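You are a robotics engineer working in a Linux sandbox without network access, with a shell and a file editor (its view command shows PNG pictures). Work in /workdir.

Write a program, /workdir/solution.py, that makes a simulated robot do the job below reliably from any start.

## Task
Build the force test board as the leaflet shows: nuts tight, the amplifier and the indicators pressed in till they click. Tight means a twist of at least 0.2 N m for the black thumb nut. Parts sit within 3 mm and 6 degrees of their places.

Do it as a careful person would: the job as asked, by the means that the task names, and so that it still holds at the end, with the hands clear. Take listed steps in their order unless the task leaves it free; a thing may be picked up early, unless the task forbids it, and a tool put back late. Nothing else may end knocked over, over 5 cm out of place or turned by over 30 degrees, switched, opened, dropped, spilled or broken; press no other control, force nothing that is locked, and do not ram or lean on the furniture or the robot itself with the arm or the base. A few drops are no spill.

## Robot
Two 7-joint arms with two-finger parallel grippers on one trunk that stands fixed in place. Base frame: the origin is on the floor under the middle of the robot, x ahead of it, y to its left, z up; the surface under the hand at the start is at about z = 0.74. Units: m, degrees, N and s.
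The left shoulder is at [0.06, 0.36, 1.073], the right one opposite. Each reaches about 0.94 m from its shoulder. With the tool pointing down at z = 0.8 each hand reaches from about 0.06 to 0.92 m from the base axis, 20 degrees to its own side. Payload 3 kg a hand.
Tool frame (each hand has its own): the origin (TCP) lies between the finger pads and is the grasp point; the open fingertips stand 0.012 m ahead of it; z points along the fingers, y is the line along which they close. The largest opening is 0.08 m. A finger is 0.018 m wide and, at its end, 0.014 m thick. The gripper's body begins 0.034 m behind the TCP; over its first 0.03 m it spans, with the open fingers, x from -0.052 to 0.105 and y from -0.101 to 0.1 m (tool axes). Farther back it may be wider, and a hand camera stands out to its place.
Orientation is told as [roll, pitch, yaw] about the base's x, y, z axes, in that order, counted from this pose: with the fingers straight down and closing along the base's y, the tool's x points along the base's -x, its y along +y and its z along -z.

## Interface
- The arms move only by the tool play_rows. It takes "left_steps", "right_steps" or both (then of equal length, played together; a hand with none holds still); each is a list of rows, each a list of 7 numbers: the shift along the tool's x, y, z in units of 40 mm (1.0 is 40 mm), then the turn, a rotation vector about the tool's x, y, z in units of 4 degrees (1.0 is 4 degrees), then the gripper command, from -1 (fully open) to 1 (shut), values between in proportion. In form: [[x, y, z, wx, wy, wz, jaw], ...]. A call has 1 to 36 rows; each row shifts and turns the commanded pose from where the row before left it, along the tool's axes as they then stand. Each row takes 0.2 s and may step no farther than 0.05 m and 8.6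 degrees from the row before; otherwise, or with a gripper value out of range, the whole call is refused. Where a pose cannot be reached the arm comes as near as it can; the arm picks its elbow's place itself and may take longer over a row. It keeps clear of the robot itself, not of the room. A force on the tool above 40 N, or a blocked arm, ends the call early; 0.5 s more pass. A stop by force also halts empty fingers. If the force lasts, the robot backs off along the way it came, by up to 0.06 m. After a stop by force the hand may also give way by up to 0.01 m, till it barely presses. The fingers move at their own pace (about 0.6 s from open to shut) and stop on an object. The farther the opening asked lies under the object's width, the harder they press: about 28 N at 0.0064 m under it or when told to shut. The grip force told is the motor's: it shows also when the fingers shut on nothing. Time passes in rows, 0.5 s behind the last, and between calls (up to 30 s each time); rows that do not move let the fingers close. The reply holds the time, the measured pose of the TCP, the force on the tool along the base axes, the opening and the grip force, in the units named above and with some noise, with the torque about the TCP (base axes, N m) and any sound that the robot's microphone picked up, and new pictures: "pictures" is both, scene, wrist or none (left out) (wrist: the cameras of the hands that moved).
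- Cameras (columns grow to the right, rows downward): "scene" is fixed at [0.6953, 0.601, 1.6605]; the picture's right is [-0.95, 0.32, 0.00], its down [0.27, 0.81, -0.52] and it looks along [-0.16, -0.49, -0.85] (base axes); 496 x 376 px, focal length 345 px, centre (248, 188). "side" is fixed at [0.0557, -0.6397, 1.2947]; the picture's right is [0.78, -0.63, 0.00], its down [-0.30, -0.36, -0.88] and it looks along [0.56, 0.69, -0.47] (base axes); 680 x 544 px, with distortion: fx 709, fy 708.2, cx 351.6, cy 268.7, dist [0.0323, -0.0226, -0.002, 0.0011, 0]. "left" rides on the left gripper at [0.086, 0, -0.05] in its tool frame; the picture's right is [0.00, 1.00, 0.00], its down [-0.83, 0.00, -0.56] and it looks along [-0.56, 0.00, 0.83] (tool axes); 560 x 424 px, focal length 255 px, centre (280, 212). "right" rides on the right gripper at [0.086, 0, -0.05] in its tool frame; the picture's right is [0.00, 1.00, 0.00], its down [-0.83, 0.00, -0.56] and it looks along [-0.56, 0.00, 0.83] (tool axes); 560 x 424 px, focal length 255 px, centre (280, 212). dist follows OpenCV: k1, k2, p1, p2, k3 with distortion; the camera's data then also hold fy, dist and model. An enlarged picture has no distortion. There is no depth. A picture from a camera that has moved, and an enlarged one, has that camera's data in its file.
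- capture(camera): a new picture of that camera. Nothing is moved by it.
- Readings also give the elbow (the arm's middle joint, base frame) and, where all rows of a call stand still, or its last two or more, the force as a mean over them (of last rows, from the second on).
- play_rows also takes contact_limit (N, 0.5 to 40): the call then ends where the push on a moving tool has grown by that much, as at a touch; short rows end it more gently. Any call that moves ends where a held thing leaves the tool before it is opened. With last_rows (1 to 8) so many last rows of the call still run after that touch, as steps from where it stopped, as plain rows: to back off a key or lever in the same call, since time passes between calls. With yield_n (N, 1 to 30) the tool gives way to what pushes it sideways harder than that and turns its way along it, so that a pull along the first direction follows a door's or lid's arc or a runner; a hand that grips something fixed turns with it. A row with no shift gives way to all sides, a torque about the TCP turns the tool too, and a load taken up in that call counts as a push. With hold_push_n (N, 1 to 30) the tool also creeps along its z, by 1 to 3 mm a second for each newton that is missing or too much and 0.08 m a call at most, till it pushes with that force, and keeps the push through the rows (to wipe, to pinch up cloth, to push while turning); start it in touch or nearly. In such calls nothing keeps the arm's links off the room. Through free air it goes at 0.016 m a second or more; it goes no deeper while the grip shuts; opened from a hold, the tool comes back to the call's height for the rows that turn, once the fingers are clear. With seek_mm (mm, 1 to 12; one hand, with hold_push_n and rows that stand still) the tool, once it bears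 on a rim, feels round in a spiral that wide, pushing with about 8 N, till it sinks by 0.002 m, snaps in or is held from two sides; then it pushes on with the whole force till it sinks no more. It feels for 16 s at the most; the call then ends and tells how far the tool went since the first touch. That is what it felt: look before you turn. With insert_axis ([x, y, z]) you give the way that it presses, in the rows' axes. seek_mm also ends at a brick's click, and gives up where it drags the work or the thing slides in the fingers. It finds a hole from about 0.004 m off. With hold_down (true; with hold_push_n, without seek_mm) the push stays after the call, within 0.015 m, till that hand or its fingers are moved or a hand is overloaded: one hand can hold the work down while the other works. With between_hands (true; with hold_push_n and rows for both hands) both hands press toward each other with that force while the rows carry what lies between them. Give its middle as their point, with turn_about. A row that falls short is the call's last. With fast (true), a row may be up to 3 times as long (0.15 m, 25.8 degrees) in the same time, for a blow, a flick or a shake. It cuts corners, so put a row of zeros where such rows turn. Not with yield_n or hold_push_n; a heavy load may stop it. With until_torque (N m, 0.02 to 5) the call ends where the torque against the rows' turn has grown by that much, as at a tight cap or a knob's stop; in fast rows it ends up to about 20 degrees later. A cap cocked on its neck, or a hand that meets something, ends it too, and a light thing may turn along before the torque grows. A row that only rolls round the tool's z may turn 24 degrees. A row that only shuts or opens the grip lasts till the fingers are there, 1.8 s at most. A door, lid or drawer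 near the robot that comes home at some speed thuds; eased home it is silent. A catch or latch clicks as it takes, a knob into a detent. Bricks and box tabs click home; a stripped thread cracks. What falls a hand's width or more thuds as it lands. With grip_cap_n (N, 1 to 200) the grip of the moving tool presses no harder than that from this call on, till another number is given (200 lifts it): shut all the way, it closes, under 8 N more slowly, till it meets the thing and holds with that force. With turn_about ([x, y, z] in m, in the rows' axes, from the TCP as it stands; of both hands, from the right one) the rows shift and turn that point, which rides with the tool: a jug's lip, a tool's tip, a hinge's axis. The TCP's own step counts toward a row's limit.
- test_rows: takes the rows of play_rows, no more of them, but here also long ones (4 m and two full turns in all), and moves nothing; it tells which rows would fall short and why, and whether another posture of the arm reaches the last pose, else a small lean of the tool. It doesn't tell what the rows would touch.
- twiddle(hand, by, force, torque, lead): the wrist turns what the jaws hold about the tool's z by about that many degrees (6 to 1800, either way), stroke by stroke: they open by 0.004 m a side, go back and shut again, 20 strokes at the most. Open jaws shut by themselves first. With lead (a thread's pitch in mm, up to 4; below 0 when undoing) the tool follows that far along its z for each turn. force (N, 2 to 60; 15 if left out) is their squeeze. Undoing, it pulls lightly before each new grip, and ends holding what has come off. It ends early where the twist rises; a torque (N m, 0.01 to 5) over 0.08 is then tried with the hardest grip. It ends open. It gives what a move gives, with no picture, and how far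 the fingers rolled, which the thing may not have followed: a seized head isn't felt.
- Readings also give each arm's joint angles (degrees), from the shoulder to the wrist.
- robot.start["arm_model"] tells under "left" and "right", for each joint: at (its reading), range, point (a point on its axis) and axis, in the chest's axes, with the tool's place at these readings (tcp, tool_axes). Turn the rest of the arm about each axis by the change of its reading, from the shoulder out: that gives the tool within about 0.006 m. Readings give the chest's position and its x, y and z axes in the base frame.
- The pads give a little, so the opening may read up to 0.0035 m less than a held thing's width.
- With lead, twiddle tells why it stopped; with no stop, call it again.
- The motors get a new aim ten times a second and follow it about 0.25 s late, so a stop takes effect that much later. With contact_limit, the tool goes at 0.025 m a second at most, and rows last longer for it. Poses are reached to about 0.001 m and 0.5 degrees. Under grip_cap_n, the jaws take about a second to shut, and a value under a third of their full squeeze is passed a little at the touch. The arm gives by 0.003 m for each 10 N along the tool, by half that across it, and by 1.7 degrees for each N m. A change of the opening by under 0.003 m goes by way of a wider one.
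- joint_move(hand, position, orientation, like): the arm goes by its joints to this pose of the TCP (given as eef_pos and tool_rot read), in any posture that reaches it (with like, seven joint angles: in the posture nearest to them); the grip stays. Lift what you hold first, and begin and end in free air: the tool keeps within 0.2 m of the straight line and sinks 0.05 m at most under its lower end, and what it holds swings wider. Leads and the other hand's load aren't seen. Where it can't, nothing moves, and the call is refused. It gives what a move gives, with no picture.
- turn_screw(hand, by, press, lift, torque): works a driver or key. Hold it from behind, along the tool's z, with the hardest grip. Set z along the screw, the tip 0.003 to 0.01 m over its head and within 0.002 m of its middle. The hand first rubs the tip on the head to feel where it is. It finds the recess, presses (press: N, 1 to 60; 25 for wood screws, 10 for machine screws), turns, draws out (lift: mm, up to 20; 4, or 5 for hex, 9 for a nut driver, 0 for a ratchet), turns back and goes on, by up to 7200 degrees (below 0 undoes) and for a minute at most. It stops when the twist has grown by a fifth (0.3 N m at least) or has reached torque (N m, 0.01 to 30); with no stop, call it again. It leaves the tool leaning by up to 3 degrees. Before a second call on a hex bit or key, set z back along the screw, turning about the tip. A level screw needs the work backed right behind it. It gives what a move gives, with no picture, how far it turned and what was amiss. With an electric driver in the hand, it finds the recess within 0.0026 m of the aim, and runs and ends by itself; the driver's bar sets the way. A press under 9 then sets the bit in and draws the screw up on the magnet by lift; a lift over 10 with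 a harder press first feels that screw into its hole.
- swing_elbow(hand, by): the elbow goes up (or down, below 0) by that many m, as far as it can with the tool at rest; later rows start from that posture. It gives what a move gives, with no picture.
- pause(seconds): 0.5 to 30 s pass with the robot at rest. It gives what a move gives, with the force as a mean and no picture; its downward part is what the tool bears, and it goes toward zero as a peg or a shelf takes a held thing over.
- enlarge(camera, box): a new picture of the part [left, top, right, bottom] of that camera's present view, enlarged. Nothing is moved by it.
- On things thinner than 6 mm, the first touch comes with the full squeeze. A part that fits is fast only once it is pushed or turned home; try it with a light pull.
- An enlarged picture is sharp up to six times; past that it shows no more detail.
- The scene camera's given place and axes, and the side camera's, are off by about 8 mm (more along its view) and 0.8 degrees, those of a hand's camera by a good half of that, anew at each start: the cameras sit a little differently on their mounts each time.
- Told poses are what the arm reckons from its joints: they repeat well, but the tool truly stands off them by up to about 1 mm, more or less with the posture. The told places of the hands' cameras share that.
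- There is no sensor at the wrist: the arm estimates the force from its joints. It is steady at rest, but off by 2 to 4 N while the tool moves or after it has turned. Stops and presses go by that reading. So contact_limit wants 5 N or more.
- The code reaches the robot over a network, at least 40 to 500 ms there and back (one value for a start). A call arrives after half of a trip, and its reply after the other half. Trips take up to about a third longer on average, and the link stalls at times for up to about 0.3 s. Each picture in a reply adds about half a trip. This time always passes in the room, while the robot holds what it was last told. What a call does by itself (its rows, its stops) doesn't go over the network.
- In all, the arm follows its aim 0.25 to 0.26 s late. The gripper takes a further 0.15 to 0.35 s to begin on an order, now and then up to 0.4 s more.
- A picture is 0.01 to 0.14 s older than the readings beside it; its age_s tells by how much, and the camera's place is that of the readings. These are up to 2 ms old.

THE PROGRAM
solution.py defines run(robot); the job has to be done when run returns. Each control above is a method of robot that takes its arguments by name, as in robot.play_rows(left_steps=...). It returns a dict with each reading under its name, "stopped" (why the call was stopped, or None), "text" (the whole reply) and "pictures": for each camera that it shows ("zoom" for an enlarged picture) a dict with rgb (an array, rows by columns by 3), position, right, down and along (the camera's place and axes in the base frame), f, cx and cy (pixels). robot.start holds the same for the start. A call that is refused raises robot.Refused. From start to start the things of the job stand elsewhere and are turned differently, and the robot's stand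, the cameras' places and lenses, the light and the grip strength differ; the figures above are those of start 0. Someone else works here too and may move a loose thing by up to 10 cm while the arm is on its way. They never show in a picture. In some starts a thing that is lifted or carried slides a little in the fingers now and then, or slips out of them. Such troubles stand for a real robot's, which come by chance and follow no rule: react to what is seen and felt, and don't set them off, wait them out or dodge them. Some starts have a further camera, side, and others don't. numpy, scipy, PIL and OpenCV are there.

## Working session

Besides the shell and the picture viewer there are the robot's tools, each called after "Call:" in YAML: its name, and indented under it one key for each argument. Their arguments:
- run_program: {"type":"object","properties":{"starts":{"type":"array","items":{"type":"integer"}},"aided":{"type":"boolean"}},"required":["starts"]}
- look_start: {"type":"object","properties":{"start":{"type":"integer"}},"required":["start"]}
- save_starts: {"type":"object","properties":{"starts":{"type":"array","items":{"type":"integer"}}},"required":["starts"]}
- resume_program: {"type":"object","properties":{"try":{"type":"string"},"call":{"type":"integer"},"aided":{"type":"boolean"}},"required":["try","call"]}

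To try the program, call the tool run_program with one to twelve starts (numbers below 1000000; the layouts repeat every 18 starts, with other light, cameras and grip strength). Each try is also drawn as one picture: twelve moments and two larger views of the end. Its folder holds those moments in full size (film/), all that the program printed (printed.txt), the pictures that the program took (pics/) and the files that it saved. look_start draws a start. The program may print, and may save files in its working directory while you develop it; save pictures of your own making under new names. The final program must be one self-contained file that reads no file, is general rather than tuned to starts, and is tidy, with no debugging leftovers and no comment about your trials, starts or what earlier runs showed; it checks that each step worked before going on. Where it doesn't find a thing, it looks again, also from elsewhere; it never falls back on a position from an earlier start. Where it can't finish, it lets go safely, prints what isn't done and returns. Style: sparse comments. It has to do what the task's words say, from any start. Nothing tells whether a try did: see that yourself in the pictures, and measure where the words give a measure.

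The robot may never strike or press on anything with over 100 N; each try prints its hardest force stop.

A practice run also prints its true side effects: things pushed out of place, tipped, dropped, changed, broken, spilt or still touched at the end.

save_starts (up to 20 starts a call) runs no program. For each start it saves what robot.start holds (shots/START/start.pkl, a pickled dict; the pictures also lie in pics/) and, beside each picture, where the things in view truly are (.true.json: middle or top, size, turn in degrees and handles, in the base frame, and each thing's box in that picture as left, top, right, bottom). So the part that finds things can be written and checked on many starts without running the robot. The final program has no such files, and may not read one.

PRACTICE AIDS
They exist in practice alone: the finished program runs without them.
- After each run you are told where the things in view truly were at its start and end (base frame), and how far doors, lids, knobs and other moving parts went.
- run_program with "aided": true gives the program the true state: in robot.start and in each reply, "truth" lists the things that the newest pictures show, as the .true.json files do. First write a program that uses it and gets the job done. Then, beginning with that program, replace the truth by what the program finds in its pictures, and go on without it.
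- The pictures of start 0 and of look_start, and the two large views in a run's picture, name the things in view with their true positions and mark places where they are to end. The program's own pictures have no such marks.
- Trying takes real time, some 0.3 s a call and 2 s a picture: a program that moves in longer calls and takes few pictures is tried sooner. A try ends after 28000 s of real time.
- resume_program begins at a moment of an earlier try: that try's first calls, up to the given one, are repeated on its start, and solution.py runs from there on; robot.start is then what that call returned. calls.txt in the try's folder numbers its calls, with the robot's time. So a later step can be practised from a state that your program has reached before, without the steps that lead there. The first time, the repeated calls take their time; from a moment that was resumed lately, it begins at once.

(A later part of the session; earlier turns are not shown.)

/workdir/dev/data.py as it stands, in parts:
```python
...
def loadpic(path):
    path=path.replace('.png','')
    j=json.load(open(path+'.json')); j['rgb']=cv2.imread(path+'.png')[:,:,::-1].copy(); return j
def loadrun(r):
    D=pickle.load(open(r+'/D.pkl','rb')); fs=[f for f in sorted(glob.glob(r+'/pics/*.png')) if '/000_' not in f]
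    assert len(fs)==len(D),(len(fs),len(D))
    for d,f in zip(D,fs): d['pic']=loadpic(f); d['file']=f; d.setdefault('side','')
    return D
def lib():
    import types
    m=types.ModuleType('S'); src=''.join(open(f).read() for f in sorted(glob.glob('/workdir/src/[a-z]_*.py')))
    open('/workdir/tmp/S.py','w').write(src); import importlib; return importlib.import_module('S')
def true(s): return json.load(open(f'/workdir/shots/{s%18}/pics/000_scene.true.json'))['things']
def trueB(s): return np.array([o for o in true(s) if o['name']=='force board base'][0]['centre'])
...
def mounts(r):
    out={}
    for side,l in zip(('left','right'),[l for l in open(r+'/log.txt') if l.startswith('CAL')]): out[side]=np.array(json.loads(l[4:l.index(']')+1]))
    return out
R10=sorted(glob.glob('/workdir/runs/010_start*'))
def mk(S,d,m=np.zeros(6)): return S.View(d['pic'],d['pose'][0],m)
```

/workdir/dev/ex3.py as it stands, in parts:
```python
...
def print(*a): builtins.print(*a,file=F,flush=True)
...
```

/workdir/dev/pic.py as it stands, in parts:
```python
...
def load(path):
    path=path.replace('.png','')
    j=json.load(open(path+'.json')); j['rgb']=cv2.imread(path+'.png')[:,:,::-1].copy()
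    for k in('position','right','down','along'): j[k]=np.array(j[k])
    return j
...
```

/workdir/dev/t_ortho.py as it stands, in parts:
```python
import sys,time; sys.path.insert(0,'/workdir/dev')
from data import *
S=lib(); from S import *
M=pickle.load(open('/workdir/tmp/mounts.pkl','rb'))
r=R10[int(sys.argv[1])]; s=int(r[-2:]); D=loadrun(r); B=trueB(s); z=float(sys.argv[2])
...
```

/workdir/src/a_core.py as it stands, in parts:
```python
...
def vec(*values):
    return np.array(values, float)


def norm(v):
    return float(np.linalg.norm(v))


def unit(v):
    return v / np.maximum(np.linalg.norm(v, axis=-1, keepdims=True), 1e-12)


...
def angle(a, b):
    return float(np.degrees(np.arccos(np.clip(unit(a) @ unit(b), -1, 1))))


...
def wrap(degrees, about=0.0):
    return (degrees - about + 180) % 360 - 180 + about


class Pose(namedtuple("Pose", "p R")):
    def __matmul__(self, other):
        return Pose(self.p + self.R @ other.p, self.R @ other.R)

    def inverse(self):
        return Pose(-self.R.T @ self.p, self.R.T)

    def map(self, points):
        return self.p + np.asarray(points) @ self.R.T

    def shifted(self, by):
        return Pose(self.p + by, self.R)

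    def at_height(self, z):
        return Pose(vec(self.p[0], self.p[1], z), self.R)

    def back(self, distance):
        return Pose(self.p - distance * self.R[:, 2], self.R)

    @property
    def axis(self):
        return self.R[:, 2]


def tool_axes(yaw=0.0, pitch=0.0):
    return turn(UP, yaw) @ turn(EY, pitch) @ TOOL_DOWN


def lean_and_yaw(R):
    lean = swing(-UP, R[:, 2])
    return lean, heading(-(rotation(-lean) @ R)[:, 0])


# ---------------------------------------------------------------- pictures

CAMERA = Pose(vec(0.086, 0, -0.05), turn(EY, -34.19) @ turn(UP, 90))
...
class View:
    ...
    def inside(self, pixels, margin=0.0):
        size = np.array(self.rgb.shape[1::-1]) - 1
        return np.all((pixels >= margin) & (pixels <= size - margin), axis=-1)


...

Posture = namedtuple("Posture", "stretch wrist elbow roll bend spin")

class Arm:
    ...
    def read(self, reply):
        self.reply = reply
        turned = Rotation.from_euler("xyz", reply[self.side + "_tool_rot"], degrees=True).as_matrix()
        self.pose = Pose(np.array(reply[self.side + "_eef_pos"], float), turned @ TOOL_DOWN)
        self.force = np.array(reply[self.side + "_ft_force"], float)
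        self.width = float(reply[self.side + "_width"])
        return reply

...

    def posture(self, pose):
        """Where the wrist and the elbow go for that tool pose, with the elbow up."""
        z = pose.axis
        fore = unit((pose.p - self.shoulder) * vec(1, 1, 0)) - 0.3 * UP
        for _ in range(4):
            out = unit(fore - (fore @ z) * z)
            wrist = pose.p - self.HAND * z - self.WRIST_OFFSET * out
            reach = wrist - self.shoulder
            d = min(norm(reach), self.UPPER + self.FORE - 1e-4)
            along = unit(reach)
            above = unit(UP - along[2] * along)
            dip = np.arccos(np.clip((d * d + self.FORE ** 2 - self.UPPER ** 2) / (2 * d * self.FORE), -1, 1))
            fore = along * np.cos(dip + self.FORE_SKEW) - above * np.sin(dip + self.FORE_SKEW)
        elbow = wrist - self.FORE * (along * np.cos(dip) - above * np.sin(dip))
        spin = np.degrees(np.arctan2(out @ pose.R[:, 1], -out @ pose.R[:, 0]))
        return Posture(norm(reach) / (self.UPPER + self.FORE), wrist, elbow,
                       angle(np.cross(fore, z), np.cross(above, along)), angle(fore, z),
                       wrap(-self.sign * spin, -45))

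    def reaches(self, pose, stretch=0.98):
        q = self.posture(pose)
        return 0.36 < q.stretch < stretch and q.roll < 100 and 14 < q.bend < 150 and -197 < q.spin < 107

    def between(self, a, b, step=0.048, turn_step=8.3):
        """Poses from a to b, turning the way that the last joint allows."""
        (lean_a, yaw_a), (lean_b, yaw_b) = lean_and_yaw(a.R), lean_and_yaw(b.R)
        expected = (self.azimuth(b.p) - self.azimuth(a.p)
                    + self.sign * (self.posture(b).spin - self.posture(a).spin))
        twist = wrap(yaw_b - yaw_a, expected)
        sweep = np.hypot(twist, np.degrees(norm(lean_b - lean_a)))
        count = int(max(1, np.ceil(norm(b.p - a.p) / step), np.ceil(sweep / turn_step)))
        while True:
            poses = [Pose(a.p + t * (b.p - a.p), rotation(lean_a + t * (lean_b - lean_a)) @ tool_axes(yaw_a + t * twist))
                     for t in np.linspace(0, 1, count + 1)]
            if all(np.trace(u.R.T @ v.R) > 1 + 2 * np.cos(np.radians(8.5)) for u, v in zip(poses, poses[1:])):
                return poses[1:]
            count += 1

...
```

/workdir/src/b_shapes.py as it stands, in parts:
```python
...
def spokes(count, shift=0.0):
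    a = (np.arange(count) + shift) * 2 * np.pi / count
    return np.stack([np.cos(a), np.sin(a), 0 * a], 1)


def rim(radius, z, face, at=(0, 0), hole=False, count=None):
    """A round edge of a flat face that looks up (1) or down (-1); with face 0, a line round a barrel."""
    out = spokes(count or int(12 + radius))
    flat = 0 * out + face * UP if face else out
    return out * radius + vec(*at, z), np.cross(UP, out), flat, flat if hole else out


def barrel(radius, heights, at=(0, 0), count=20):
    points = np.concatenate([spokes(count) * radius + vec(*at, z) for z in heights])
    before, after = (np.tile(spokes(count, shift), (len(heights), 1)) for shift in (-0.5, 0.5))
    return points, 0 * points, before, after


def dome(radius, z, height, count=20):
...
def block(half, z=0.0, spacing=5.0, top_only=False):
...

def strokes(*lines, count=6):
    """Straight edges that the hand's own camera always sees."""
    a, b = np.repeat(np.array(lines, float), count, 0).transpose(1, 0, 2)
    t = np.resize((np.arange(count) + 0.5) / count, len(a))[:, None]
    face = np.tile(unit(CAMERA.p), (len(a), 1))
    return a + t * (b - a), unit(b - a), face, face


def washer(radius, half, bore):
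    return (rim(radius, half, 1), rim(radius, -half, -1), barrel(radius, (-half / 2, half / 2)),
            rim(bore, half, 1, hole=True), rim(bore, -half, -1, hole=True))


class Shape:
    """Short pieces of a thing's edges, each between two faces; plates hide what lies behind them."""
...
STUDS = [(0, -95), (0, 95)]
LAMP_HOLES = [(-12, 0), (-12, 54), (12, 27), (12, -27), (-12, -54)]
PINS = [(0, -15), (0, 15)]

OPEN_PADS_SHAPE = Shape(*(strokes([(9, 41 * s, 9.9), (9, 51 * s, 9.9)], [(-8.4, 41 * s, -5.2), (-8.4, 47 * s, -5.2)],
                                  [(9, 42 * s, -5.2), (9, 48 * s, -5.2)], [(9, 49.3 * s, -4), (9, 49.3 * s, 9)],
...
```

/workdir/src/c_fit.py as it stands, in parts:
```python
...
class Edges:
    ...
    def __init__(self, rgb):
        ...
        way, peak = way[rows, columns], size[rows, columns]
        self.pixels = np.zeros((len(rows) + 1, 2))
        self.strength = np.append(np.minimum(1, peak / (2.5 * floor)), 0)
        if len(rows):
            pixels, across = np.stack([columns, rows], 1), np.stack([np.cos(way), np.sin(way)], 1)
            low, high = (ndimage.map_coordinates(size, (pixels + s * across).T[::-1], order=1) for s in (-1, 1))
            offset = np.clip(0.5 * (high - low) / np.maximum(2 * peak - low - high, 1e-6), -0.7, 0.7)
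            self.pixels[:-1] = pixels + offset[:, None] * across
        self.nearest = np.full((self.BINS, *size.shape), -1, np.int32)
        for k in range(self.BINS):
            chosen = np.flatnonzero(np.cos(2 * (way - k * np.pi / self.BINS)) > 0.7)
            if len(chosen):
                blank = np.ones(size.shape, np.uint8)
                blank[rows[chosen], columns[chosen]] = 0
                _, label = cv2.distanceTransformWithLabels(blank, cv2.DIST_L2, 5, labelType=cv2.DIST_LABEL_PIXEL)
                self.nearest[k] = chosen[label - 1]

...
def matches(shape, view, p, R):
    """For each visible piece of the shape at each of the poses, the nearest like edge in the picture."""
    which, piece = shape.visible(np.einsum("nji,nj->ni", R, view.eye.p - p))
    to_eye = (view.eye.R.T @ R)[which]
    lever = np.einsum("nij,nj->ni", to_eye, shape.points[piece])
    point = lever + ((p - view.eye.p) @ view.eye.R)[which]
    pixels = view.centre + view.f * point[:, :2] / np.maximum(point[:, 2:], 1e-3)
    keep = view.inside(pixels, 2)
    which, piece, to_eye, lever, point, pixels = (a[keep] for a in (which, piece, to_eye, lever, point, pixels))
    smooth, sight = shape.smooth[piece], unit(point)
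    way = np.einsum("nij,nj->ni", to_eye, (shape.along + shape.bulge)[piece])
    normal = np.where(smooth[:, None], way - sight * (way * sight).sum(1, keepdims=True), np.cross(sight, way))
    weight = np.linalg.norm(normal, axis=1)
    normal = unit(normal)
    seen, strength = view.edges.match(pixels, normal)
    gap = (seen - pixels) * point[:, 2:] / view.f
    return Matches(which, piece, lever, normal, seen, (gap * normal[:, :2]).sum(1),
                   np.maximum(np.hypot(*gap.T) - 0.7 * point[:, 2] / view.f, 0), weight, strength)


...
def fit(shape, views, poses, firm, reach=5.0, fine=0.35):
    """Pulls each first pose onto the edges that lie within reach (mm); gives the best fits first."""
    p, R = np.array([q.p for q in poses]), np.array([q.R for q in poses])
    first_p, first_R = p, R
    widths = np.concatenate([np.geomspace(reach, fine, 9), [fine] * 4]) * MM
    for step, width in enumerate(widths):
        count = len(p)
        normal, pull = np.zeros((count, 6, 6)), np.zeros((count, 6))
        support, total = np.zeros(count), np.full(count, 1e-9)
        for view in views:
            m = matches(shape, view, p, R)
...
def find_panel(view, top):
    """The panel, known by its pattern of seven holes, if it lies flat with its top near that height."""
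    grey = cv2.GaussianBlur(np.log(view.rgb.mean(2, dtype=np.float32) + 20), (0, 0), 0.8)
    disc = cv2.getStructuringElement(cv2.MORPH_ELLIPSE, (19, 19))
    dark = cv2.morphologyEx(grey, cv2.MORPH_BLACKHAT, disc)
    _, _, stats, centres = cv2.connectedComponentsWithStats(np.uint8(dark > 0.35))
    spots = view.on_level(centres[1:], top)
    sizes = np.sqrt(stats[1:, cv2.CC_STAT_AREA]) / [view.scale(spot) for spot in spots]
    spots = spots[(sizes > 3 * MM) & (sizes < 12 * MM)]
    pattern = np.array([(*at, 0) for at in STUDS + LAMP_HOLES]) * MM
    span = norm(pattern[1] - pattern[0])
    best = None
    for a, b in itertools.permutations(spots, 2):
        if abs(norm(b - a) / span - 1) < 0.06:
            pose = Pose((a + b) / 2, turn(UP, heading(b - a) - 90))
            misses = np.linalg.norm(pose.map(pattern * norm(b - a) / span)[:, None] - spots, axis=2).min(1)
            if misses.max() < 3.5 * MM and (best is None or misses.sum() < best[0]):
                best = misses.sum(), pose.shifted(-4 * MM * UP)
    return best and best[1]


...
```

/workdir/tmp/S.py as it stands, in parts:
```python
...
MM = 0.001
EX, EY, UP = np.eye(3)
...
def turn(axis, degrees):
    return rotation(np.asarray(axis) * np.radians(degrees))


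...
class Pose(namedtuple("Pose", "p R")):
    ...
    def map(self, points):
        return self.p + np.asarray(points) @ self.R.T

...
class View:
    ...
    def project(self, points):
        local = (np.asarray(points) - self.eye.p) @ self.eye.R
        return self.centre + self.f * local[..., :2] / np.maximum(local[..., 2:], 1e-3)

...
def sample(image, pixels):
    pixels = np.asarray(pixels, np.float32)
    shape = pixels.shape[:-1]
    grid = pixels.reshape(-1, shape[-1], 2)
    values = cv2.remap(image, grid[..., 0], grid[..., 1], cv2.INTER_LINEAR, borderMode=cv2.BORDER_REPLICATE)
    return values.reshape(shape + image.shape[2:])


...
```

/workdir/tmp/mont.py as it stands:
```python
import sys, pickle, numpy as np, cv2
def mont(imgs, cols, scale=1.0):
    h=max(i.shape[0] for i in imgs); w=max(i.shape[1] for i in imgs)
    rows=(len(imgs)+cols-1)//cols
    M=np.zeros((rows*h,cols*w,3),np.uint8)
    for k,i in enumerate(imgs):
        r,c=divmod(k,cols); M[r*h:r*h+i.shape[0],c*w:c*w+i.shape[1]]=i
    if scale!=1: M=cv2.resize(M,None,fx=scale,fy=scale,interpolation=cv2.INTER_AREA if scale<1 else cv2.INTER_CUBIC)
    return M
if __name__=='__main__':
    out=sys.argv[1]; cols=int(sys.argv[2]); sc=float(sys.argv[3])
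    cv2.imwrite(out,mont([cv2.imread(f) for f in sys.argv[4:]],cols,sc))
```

View /workdir/tmp/m.png

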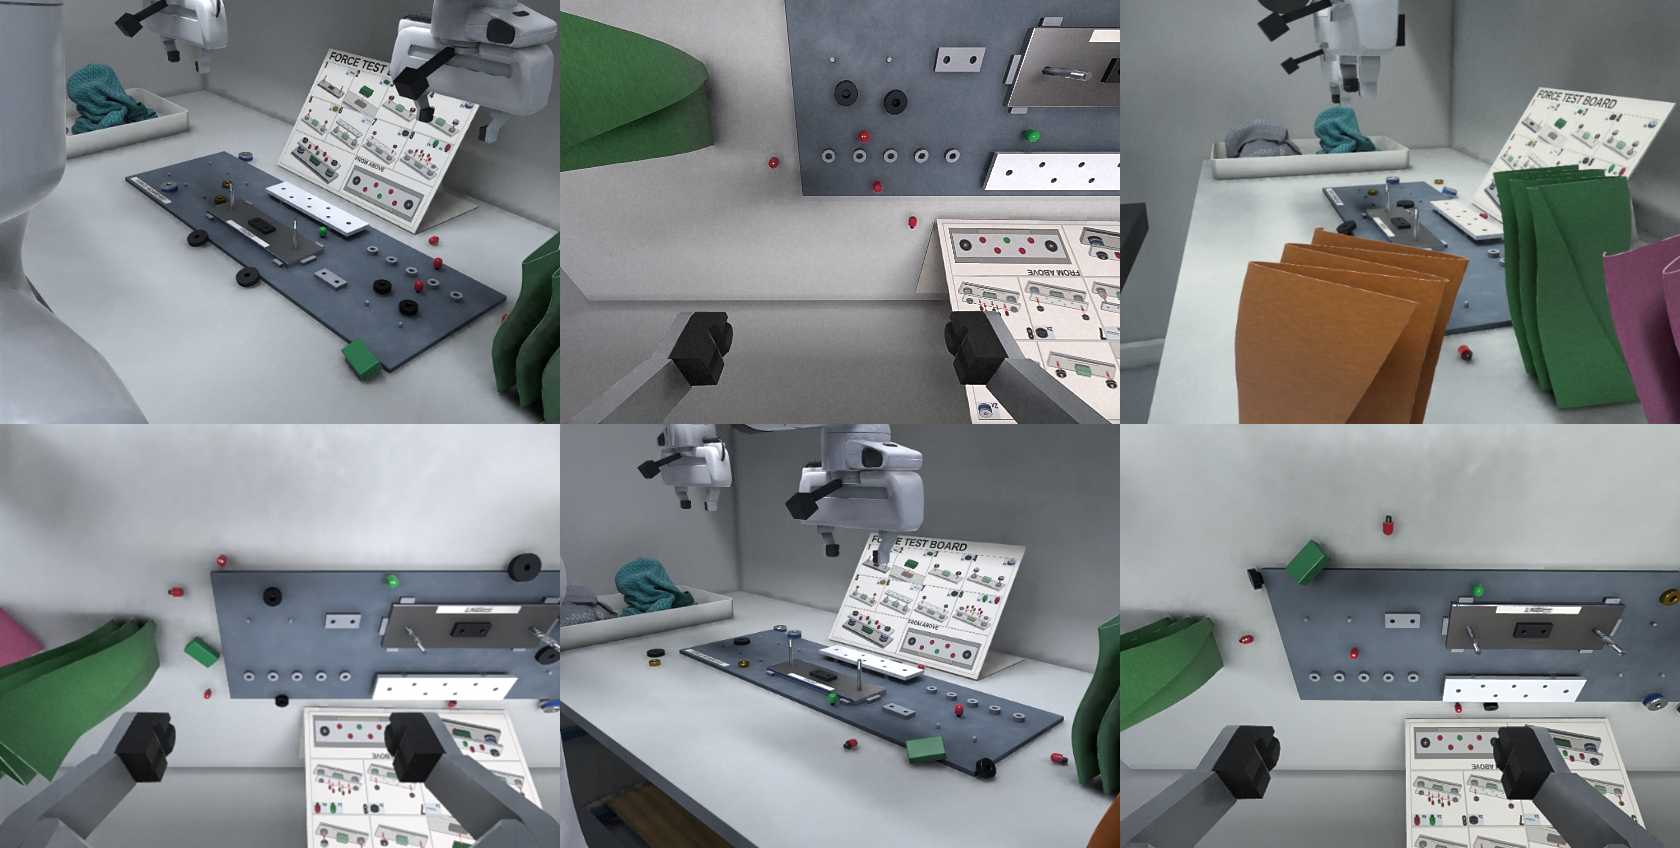

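```bash
cd /workdir && cat > dev/t_nap.py <<'E'
import sys,time; sys.path.insert(0,'/workdir/dev')
from data import *
S=lib(); from S import *
np.set_printoptions(linewidth=200)
xs=np.arange(-300,250,5); ys=np.arange(-750,-400,5); zs=np.arange(5,300,10)
G=np.stack(np.meshgrid(xs,ys,zs,indexing='ij'),-1)*MM
for name,test in (('green',lambda a,b:(a<-0.15)&(b<0.05)),('orange',lambda a,b:(a>0.25)&(b<-0.3))):
  yes=np.zeros(G.shape[:3]); no=yes.copy()
  for s in range(18):
    B=trueB(s); B[2]=.74
    for c in('right','side','scene'):
        f=f'/workdir/shots/{s}/pics/000_{c}.png'
        if not os.path.exists(f): continue
        p=loadpic(f); L=np.log(cv2.GaussianBlur(p['rgb'],(0,0),1).astype(np.float32)+10); a=L[...,0]-L[...,1]; b=L[...,2]-(L[...,0]+L[...,1])/2
        m=test(a-np.median(a),b-np.median(b)); 
        l=(G+B-p['position'])@np.array([p['right'],p['down'],p['along']]).T
        u=(p['cx']+p['f']*l[...,0]/l[...,2]).astype(int); v=(p['cy']+p['f']*l[...,1]/l[...,2]).astype(int)
        ok=(l[...,2]>0)&(u>=0)&(u<m.shape[1])&(v>=0)&(v<(m.shape[0] if c!='right' else 290))
        h=m[v*ok,u*ok]; yes+=ok&h; no+=ok&~h
  frac=yes/(yes+no+1); top=frac.max(); occ=frac>0.72*top; print(name,top)
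  for k,z in enumerate(zs):
    i,j=np.nonzero(occ[:,:,k])
    if len(i) and k%2==0: print(z,xs[i].min(),xs[i].max(),ys[j].min(),ys[j].max())
E
python3 dev/t_nap.py
cat > dev/t_leaf.py <<'E'
import sys,time; sys.path.insert(0,'/workdir/dev')
from data import *
S=lib(); from S import *
M=pickle.load(open('/workdir/tmp/mounts.pkl','rb'))
r=R10[3]; s=int(r[-2:]); D=loadrun(r); B=trueB(s); B[2]=.74
sv=[d for d in D if d['tag']=='survey']
from scipy.optimize import minimize
V=[mk(S,sv[i],M[s,sv[i]['side']]) for i in (2,5,4)]
def plane(x,ys,ss): 
    P=Pose(B+[x[0]*MM,0,0],turn(UP,x[1])@turn(EY,x[2])); g=np.stack(np.broadcast_arrays(0,ys[None],ss[::-1,None]),-1)*MM; return P.map(g)
def cost(x):
    g=plane(x,np.arange(-60,20,1.),np.arange(5,200,1.)); a,b=[cv2.GaussianBlur(sample(v.rgb,v.project(g)).mean(2),(0,0),2) for v in V[:2]]
    return -np.corrcoef(a.ravel(),b.ravel())[0,1]
best=min(([x,y,l] for x in range(200,216,3) for y in(0,2) for l in range(15,45,3)),key=cost); o=minimize(cost,best,method='Nelder-Mead'); print(o.x,o.fun)
ys=np.arange(-260,260,.5); ss=np.arange(-20,200,.5); out=[]
for v in V[:2]:
    im=sample(v.rgb,v.project(plane(o.x,ys,ss)))[:,:,::-1].copy()
    for y in range(-250,260,50): cv2.putText(im,str(y),((y+260)*2,10),0,0.4,(255,0,0)); im[::6,(y+260)*2]=(255,0,0)
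    for z in range(0,200,20): cv2.putText(im,str(z),(0,439-(z+20)*2),0,0.4,(255,0,0)); im[439-(z+20)*2,::6]=(255,0,0)
    out.append(im)
cv2.imwrite('/workdir/tmp/m.png',np.vstack(out))
E
rm -f tmp/m.png; python3 dev/t_leaf.py
```

```text
green 0.9811320754716981
5 0 135 -750 -500
25 -10 85 -705 -485
45 -15 85 -695 -475
65 -25 80 -690 -465
85 -30 75 -675 -460
105 -35 70 -720 -460
125 -40 65 -690 -460
145 -45 55 -700 -460
165 -50 50 -690 -460
185 -55 45 -630 -465
205 -60 40 -630 -485
225 -60 25 -590 -500
245 -25 -25 -560 -560
orange 0.8571428571428571
5 -280 -225 -750 -645
25 -270 -220 -750 -610
45 -270 -215 -740 -585
65 -270 -205 -750 -585
85 -270 -200 -750 -590
105 -285 -195 -735 -595
125 -275 -190 -730 -600
145 -275 -195 -740 -605
165 -280 -190 -750 -610
185 -275 -190 -750 -615
205 -275 -185 -750 -620
225 -270 -185 -750 -635
245 -265 -195 -750 -670
[ 2.03913834e+02 -8.89546660e-05  3.06820363e+01] -0.9813624046004246
```

View /workdir/tmp/m.png

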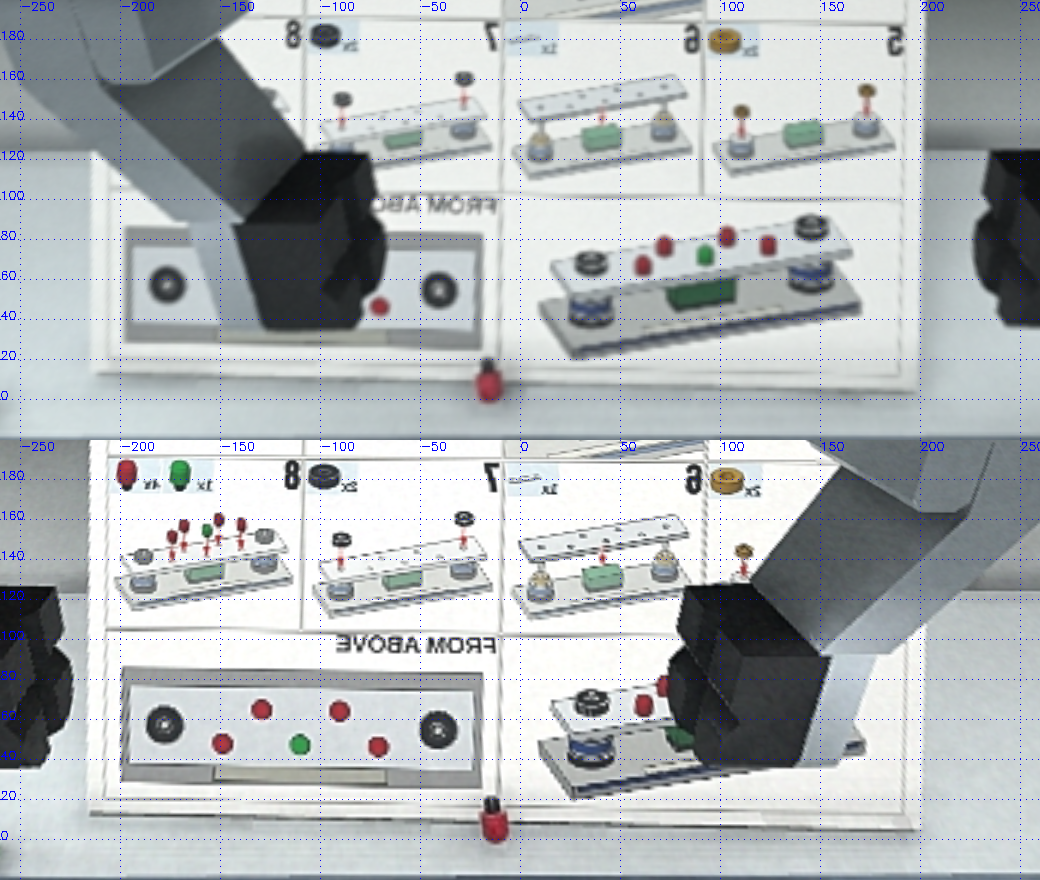

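```bash
cd /workdir
python3 - <<'E'
import re
p='/workdir/src/a_core.py'; s=open(p).read()
s=s.replace('''def norm(v):
    return float(np.linalg.norm(v))
''','''def norm(v):
    return np.linalg.norm(v, axis=-1)


def dot(a, b):
    return (a * b).sum(-1)
''')
s=s.replace('''    return v / np.maximum(np.linalg.norm(v, axis=-1, keepdims=True), 1e-12)
''','''    return v / np.maximum(norm(v), 1e-12)[..., None]


def square_to(v, axis):
    """The direction nearest to v that is square to the axis."""
    return unit(v - dot(v, axis)[..., None] * axis)
''')
s=s.replace('''    return float(np.degrees(np.arccos(np.clip(unit(a) @ unit(b), -1, 1))))
''','''    return np.degrees(np.arccos(np.clip(dot(unit(a), unit(b)), -1, 1)))


def angle_apart(a, b):
    return np.degrees(np.arccos(np.clip(((a * b).sum((-2, -1)) - 1) / 2, -1, 1)))
''')
a=s.index('class Pose('); b=s.index('def tool_axes')
s=s[:a]+'''class Pose(namedtuple("Pose", "p R")):
    """A place and its axes, or an array of them."""

    @staticmethod
    def stack(poses):
        return Pose(np.array([q.p for q in poses]), np.array([q.R for q in poses]))

    def take(self, index):
        return Pose(self.p[index], self.R[index])

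    def __matmul__(self, other):
        return Pose(self.p + (self.R @ other.p[..., None])[..., 0], self.R @ other.R)

    def inverse(self):
        return Pose(-(self.p[..., None, :] @ self.R)[..., 0, :], self.R.swapaxes(-1, -2))

    def map(self, points):
        return (self.p if self.p.ndim == 1 else self.p[..., None, :]) + np.asarray(points) @ self.R.swapaxes(-1, -2)

    def shifted(self, by):
        return Pose(self.p + by, self.R)

    def at_height(self, z):
        return Pose(vec(self.p[0], self.p[1], z), self.R)

    @property
    def axis(self):
        return self.R[..., 2]


def at(x, y, z, R=np.eye(3)):
    return Pose(vec(x, y, z) * MM, R)


'''+s[b:]
a=s.index('    def posture('); b=s.index('    def between(')
s=s[:a]+'''    def posture(self, pose):
        """Where the wrist and the elbow go for that tool pose, with the elbow up."""
        z = pose.axis
        fore = unit((pose.p - self.shoulder) * vec(1, 1, 0)) - 0.3 * UP
        for _ in range(4):
            out = square_to(fore, z)
            wrist = pose.p - self.HAND * z - self.WRIST_OFFSET * out
            length, along = norm(wrist - self.shoulder), unit(wrist - self.shoulder)
            above = square_to(UP, along)
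            d = np.minimum(length, self.UPPER + self.FORE)[..., None]
            dip = np.arccos(np.clip((d * d + self.FORE ** 2 - self.UPPER ** 2) / (2 * d * self.FORE), -1, 1))
            fore = along * np.cos(dip + self.FORE_SKEW) - above * np.sin(dip + self.FORE_SKEW)
        spin = np.degrees(np.arctan2(dot(out, pose.R[..., 1]), -dot(out, pose.R[..., 0])))
        return Posture(length / (self.UPPER + self.FORE), wrist, angle(np.cross(fore, z), np.cross(above, along)),
                       angle(fore, z), wrap(-self.sign * spin, -45))

    def strain(self, pose):
        """0 for a pose at ease, more toward the joints' limits, infinite past them."""
        q = self.posture(pose)
        near = np.stack([(q.stretch - 0.88) / 0.1, (0.45 - q.stretch) / 0.09, (q.roll - 60) / 40, (35 - q.bend) / 21,
                         (q.bend - 130) / 20, (np.abs(q.spin + 45) - 115) / 35])
        return np.where(near.max(0) < 1, (np.maximum(near, 0) ** 2).sum(0), np.inf)

'''+s[b:]
s=s.replace('Posture = namedtuple("Posture", "stretch wrist elbow roll bend spin")','Posture = namedtuple("Posture", "stretch wrist roll bend spin")')
s=s.replace("if all(np.trace(u.R.T @ v.R) > 1 + 2 * np.cos(np.radians(8.5)) for u, v in zip(poses, poses[1:])):","if all(angle_apart(u.R, v.R) < 8.5 for u, v in zip(poses, poses[1:])):")
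s=s.rstrip()+'\n'
open(p,'w').write(s)

p='/workdir/src/b_shapes.py'; s=open(p).read()
s=s.replace('at=(0, 0)','centre=(0, 0)').replace('vec(*at, z)','vec(*centre, z)')
a=s.index('OPEN_PADS_SHAPE')
s=s[:a]+'''OPEN_PADS_SHAPE = Shape(*(strokes(unit(CAMERA.p), [(9, 41 * s, 9.9), (9, 51 * s, 9.9)],
                                  [(-8.4, 41 * s, -5.2), (-8.4, 47 * s, -5.2)], [(9, 42 * s, -5.2), (9, 48 * s, -5.2)],
                                  [(9, 49.3 * s, -4), (9, 49.3 * s, 9)], [(-7.5, 48 * s, -5.2), (8, 48 * s, -5.2)])
                          for s in (-1, 1)))
PANEL_SHAPE = Shape(block((27.4, 119.9, 4), spacing=10),
                    *(rim(4.6, 4, 1, c, hole=True) for c in STUDS),
                    *(rim(4.05, 4, 1, c, hole=True) for c in LAMP_HOLES))
BASE_SHAPE = Shape(block((39.6, 124.7, 1), -1, spacing=10, top_only=True),
                   block((12, 26, 4), 4, spacing=4, top_only=True),
                   *(rim(3.6, 8, 1, c, hole=True, count=10) for c in PINS),
                   *(barrel(3.8, range(8, 60, 6), c) for c in STUDS))
DAMPER_SHAPE = Shape(*washer(18.9, 4.5, 4.5))
CELL_SHAPE = Shape(*washer(17, 7.5, 4.5), rim(17, 3.9, 0), rim(17, -3.9, 0))
SPACER_SHAPE = Shape(*washer(11.9, 4.1, 4.5))
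NUT_SHAPE = Shape(rim(13.7, 6.65, 1), rim(13.7, -2.6, -1), barrel(13.7, (-0.5, 4.5)), rim(4.4, 6.65, 1, hole=True),
                  rim(9, -6.8, -1), barrel(9, [-5]), rim(4.4, -6.8, -1, hole=True), plates=[(-2.6, 13.7, 13.7, 2)])
LAMP_SHAPE = Shape(dome(6.9, 6.4, 5), barrel(6.9, (-2.5, -0.5, 1.5, 3.5, 5.4)), rim(6.9, -3.5, -1),
                   barrel(3.6, (-9, -7, -5)), rim(2.4, -11, -1, count=10), plates=[(-3.5, 6.9, 6.9, 2)])
AMPLIFIER_SHAPE = Shape(block((14.4, 25.2, 8.75), 3.75, spacing=4), *(barrel(2.8, (-10.5, -8.5, -6.5), c) for c in PINS),
                        *(rim(2.2, -12.5, -1, c, count=8) for c in PINS), plates=[(-5, 14.4, 25.2, 20)])
'''
s=s.replace('''def strokes(*lines, count=6):
    """Straight edges that the hand's own camera always sees."""''','''def strokes(face, *lines, count=6):
    """Straight edges that show from the side that face points to."""''').replace("face = np.tile(unit(CAMERA.p), (len(a), 1))","face = np.tile(face, (len(a), 1))")
open(p,'w').write(s)

p='/workdir/src/c_fit.py'; s=open(p).read()
s=s.replace("self.nearest = np.full((self.BINS, *size.shape), -1, np.int32)","self.nearest = np.full((self.BINS, *size.shape), len(rows), np.min_scalar_type(len(rows)))")
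s=s.replace("p, R = np.array([q.p for q in poses]), np.array([q.R for q in poses])","p, R = Pose.stack(poses)")
s=s.replace("pattern = np.array([(*at, 0) for at in STUDS + LAMP_HOLES]) * MM","pattern = np.array([(*hole, 0) for hole in STUDS + LAMP_HOLES]) * MM")
s=s.replace("np.linalg.norm(pose.map(pattern * norm(b - a) / span)[:, None] - spots, axis=2)","norm(pose.map(pattern * norm(b - a) / span)[:, None] - spots)")
s=s.replace("weight = np.linalg.norm(normal, axis=1)","weight = norm(normal)")
open(p,'w').write(s)
E
cat > dev/t_col.py <<'E'
import sys,time; sys.path.insert(0,'/workdir/dev')
from data import *
S=lib(); from S import *
np.set_printoptions(precision=2,suppress=True,linewidth=200)
M=pickle.load(open('/workdir/tmp/mounts.pkl','rb')); C={}
for r in R10:
    s=int(r[-2:]); D=loadrun(r); B=trueB(s)
    for d in D:
        if d['tag']!='survey': continue
        v=mk(S,d,M[s,d['side']]); L=np.log(cv2.GaussianBlur(v.rgb,(0,0),0.8).astype(np.float32)+12)
        T=np.dstack([L.mean(2),L[...,0]-L[...,1],L[...,2]-(L[...,0]+L[...,1])/2])
        def add(k,P,f=lambda t:np.median(t,0)):
            px=v.project(P)
            if v.inside(px,3).all() and px[:,1].max()<280: C.setdefault(k,[]).append(f(sample(T,px)))
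        add('tray',B*[1,1,0]+np.array([[.05,y,.75] for y in np.arange(.15,.35,.01)*(1 if d['side']=='left' else -1)]))
        add('table',B*[1,1,0]+np.array([[-.11,y,.74] for y in np.arange(.15,.35,.01)*(1 if d['side']=='left' else -1)]))
        add('napkin',B*[1,1,0]+np.array([[.03,-.51,z] for z in np.arange(.77,.85,.01)]))
        for o in true(s):
            n=o['name']; c=np.array(o['centre'])
            if 'indicator' in n: add(n,c+[0,0,.003*(o['tilt']==0)]+spokes(8)*.002)
            elif 'cell' in n:
                add(n,c+[0,0,.008]+spokes(8)*.01); e=unit((v.eye.p-c)*[1,1,0]); add('band',c+np.array([turn(UP,a)@e*.017 for a in range(-40,41,10)]))
            elif 'panel' not in n and 'base' not in n: add(n,c+[0,0,.005]+spokes(8)*.008)
for k,c in C.items():
    c=np.array(c); print('%-16s'%k,len(c),*[np.percentile(c[:,i],[0,10,50,90,100]) for i in range(3)])
E
python3 dev/t_col.py
```

```text
tray             48 [4.11 4.31 4.49 4.74 4.85] [-0.13 -0.12 -0.1  -0.06 -0.01] [0.02 0.1  0.13 0.19 0.2 ]
table            48 [4.96 5.12 5.22 5.4  5.48] [-0.05 -0.04 -0.03  0.01  0.06] [-0.1  -0.02  0.    0.05  0.06]
rubber damper    57 [3.4  3.78 3.97 4.17 4.24] [-0.08 -0.06 -0.03 -0.    0.06] [-0.04  0.03  0.07  0.12  0.14]
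load cell        49 [4.44 4.6  4.77 5.43 5.59] [-0.07 -0.06 -0.02  0.    0.02] [-0.02 -0.01  0.02  0.07  0.08]
band             54 [3.61 3.79 4.04 4.45 5.23] [-0.46 -0.39 -0.18 -0.08 -0.  ] [-0.01  0.15  0.42  0.7   0.78]
brass spacer     49 [3.84 3.95 4.14 5.04 5.59] [0.   0.06 0.19 0.25 0.3 ] [-1.06 -1.02 -0.86 -0.29 -0.  ]
red indicator    111 [3.88 4.06 4.33 4.61 4.79] [0.46 0.7  1.01 1.19 1.35] [-0.46 -0.39 -0.31 -0.23 -0.17]
black thumb nut  54 [3.17 3.3  3.62 4.31 4.66] [-0.11 -0.09 -0.06  0.01  0.05] [-0.02  0.03  0.12  0.17  0.2 ]
green indicator  28 [4.14 4.24 4.47 4.66 4.71] [-1.14 -1.13 -0.99 -0.74 -0.55] [-0.15 -0.14 -0.09 -0.07 -0.06]
napkin           8 [4.05 4.1  4.16 4.4  4.44] [-0.43 -0.43 -0.41 -0.37 -0.31] [-0.25 -0.19 -0.12 -0.09 -0.08]
green amplifier  26 [4.06 4.2  4.55 4.76 4.81] [-0.82 -0.79 -0.66 -0.43 -0.28] [-0.14 -0.09 -0.02  0.03  0.05]
```

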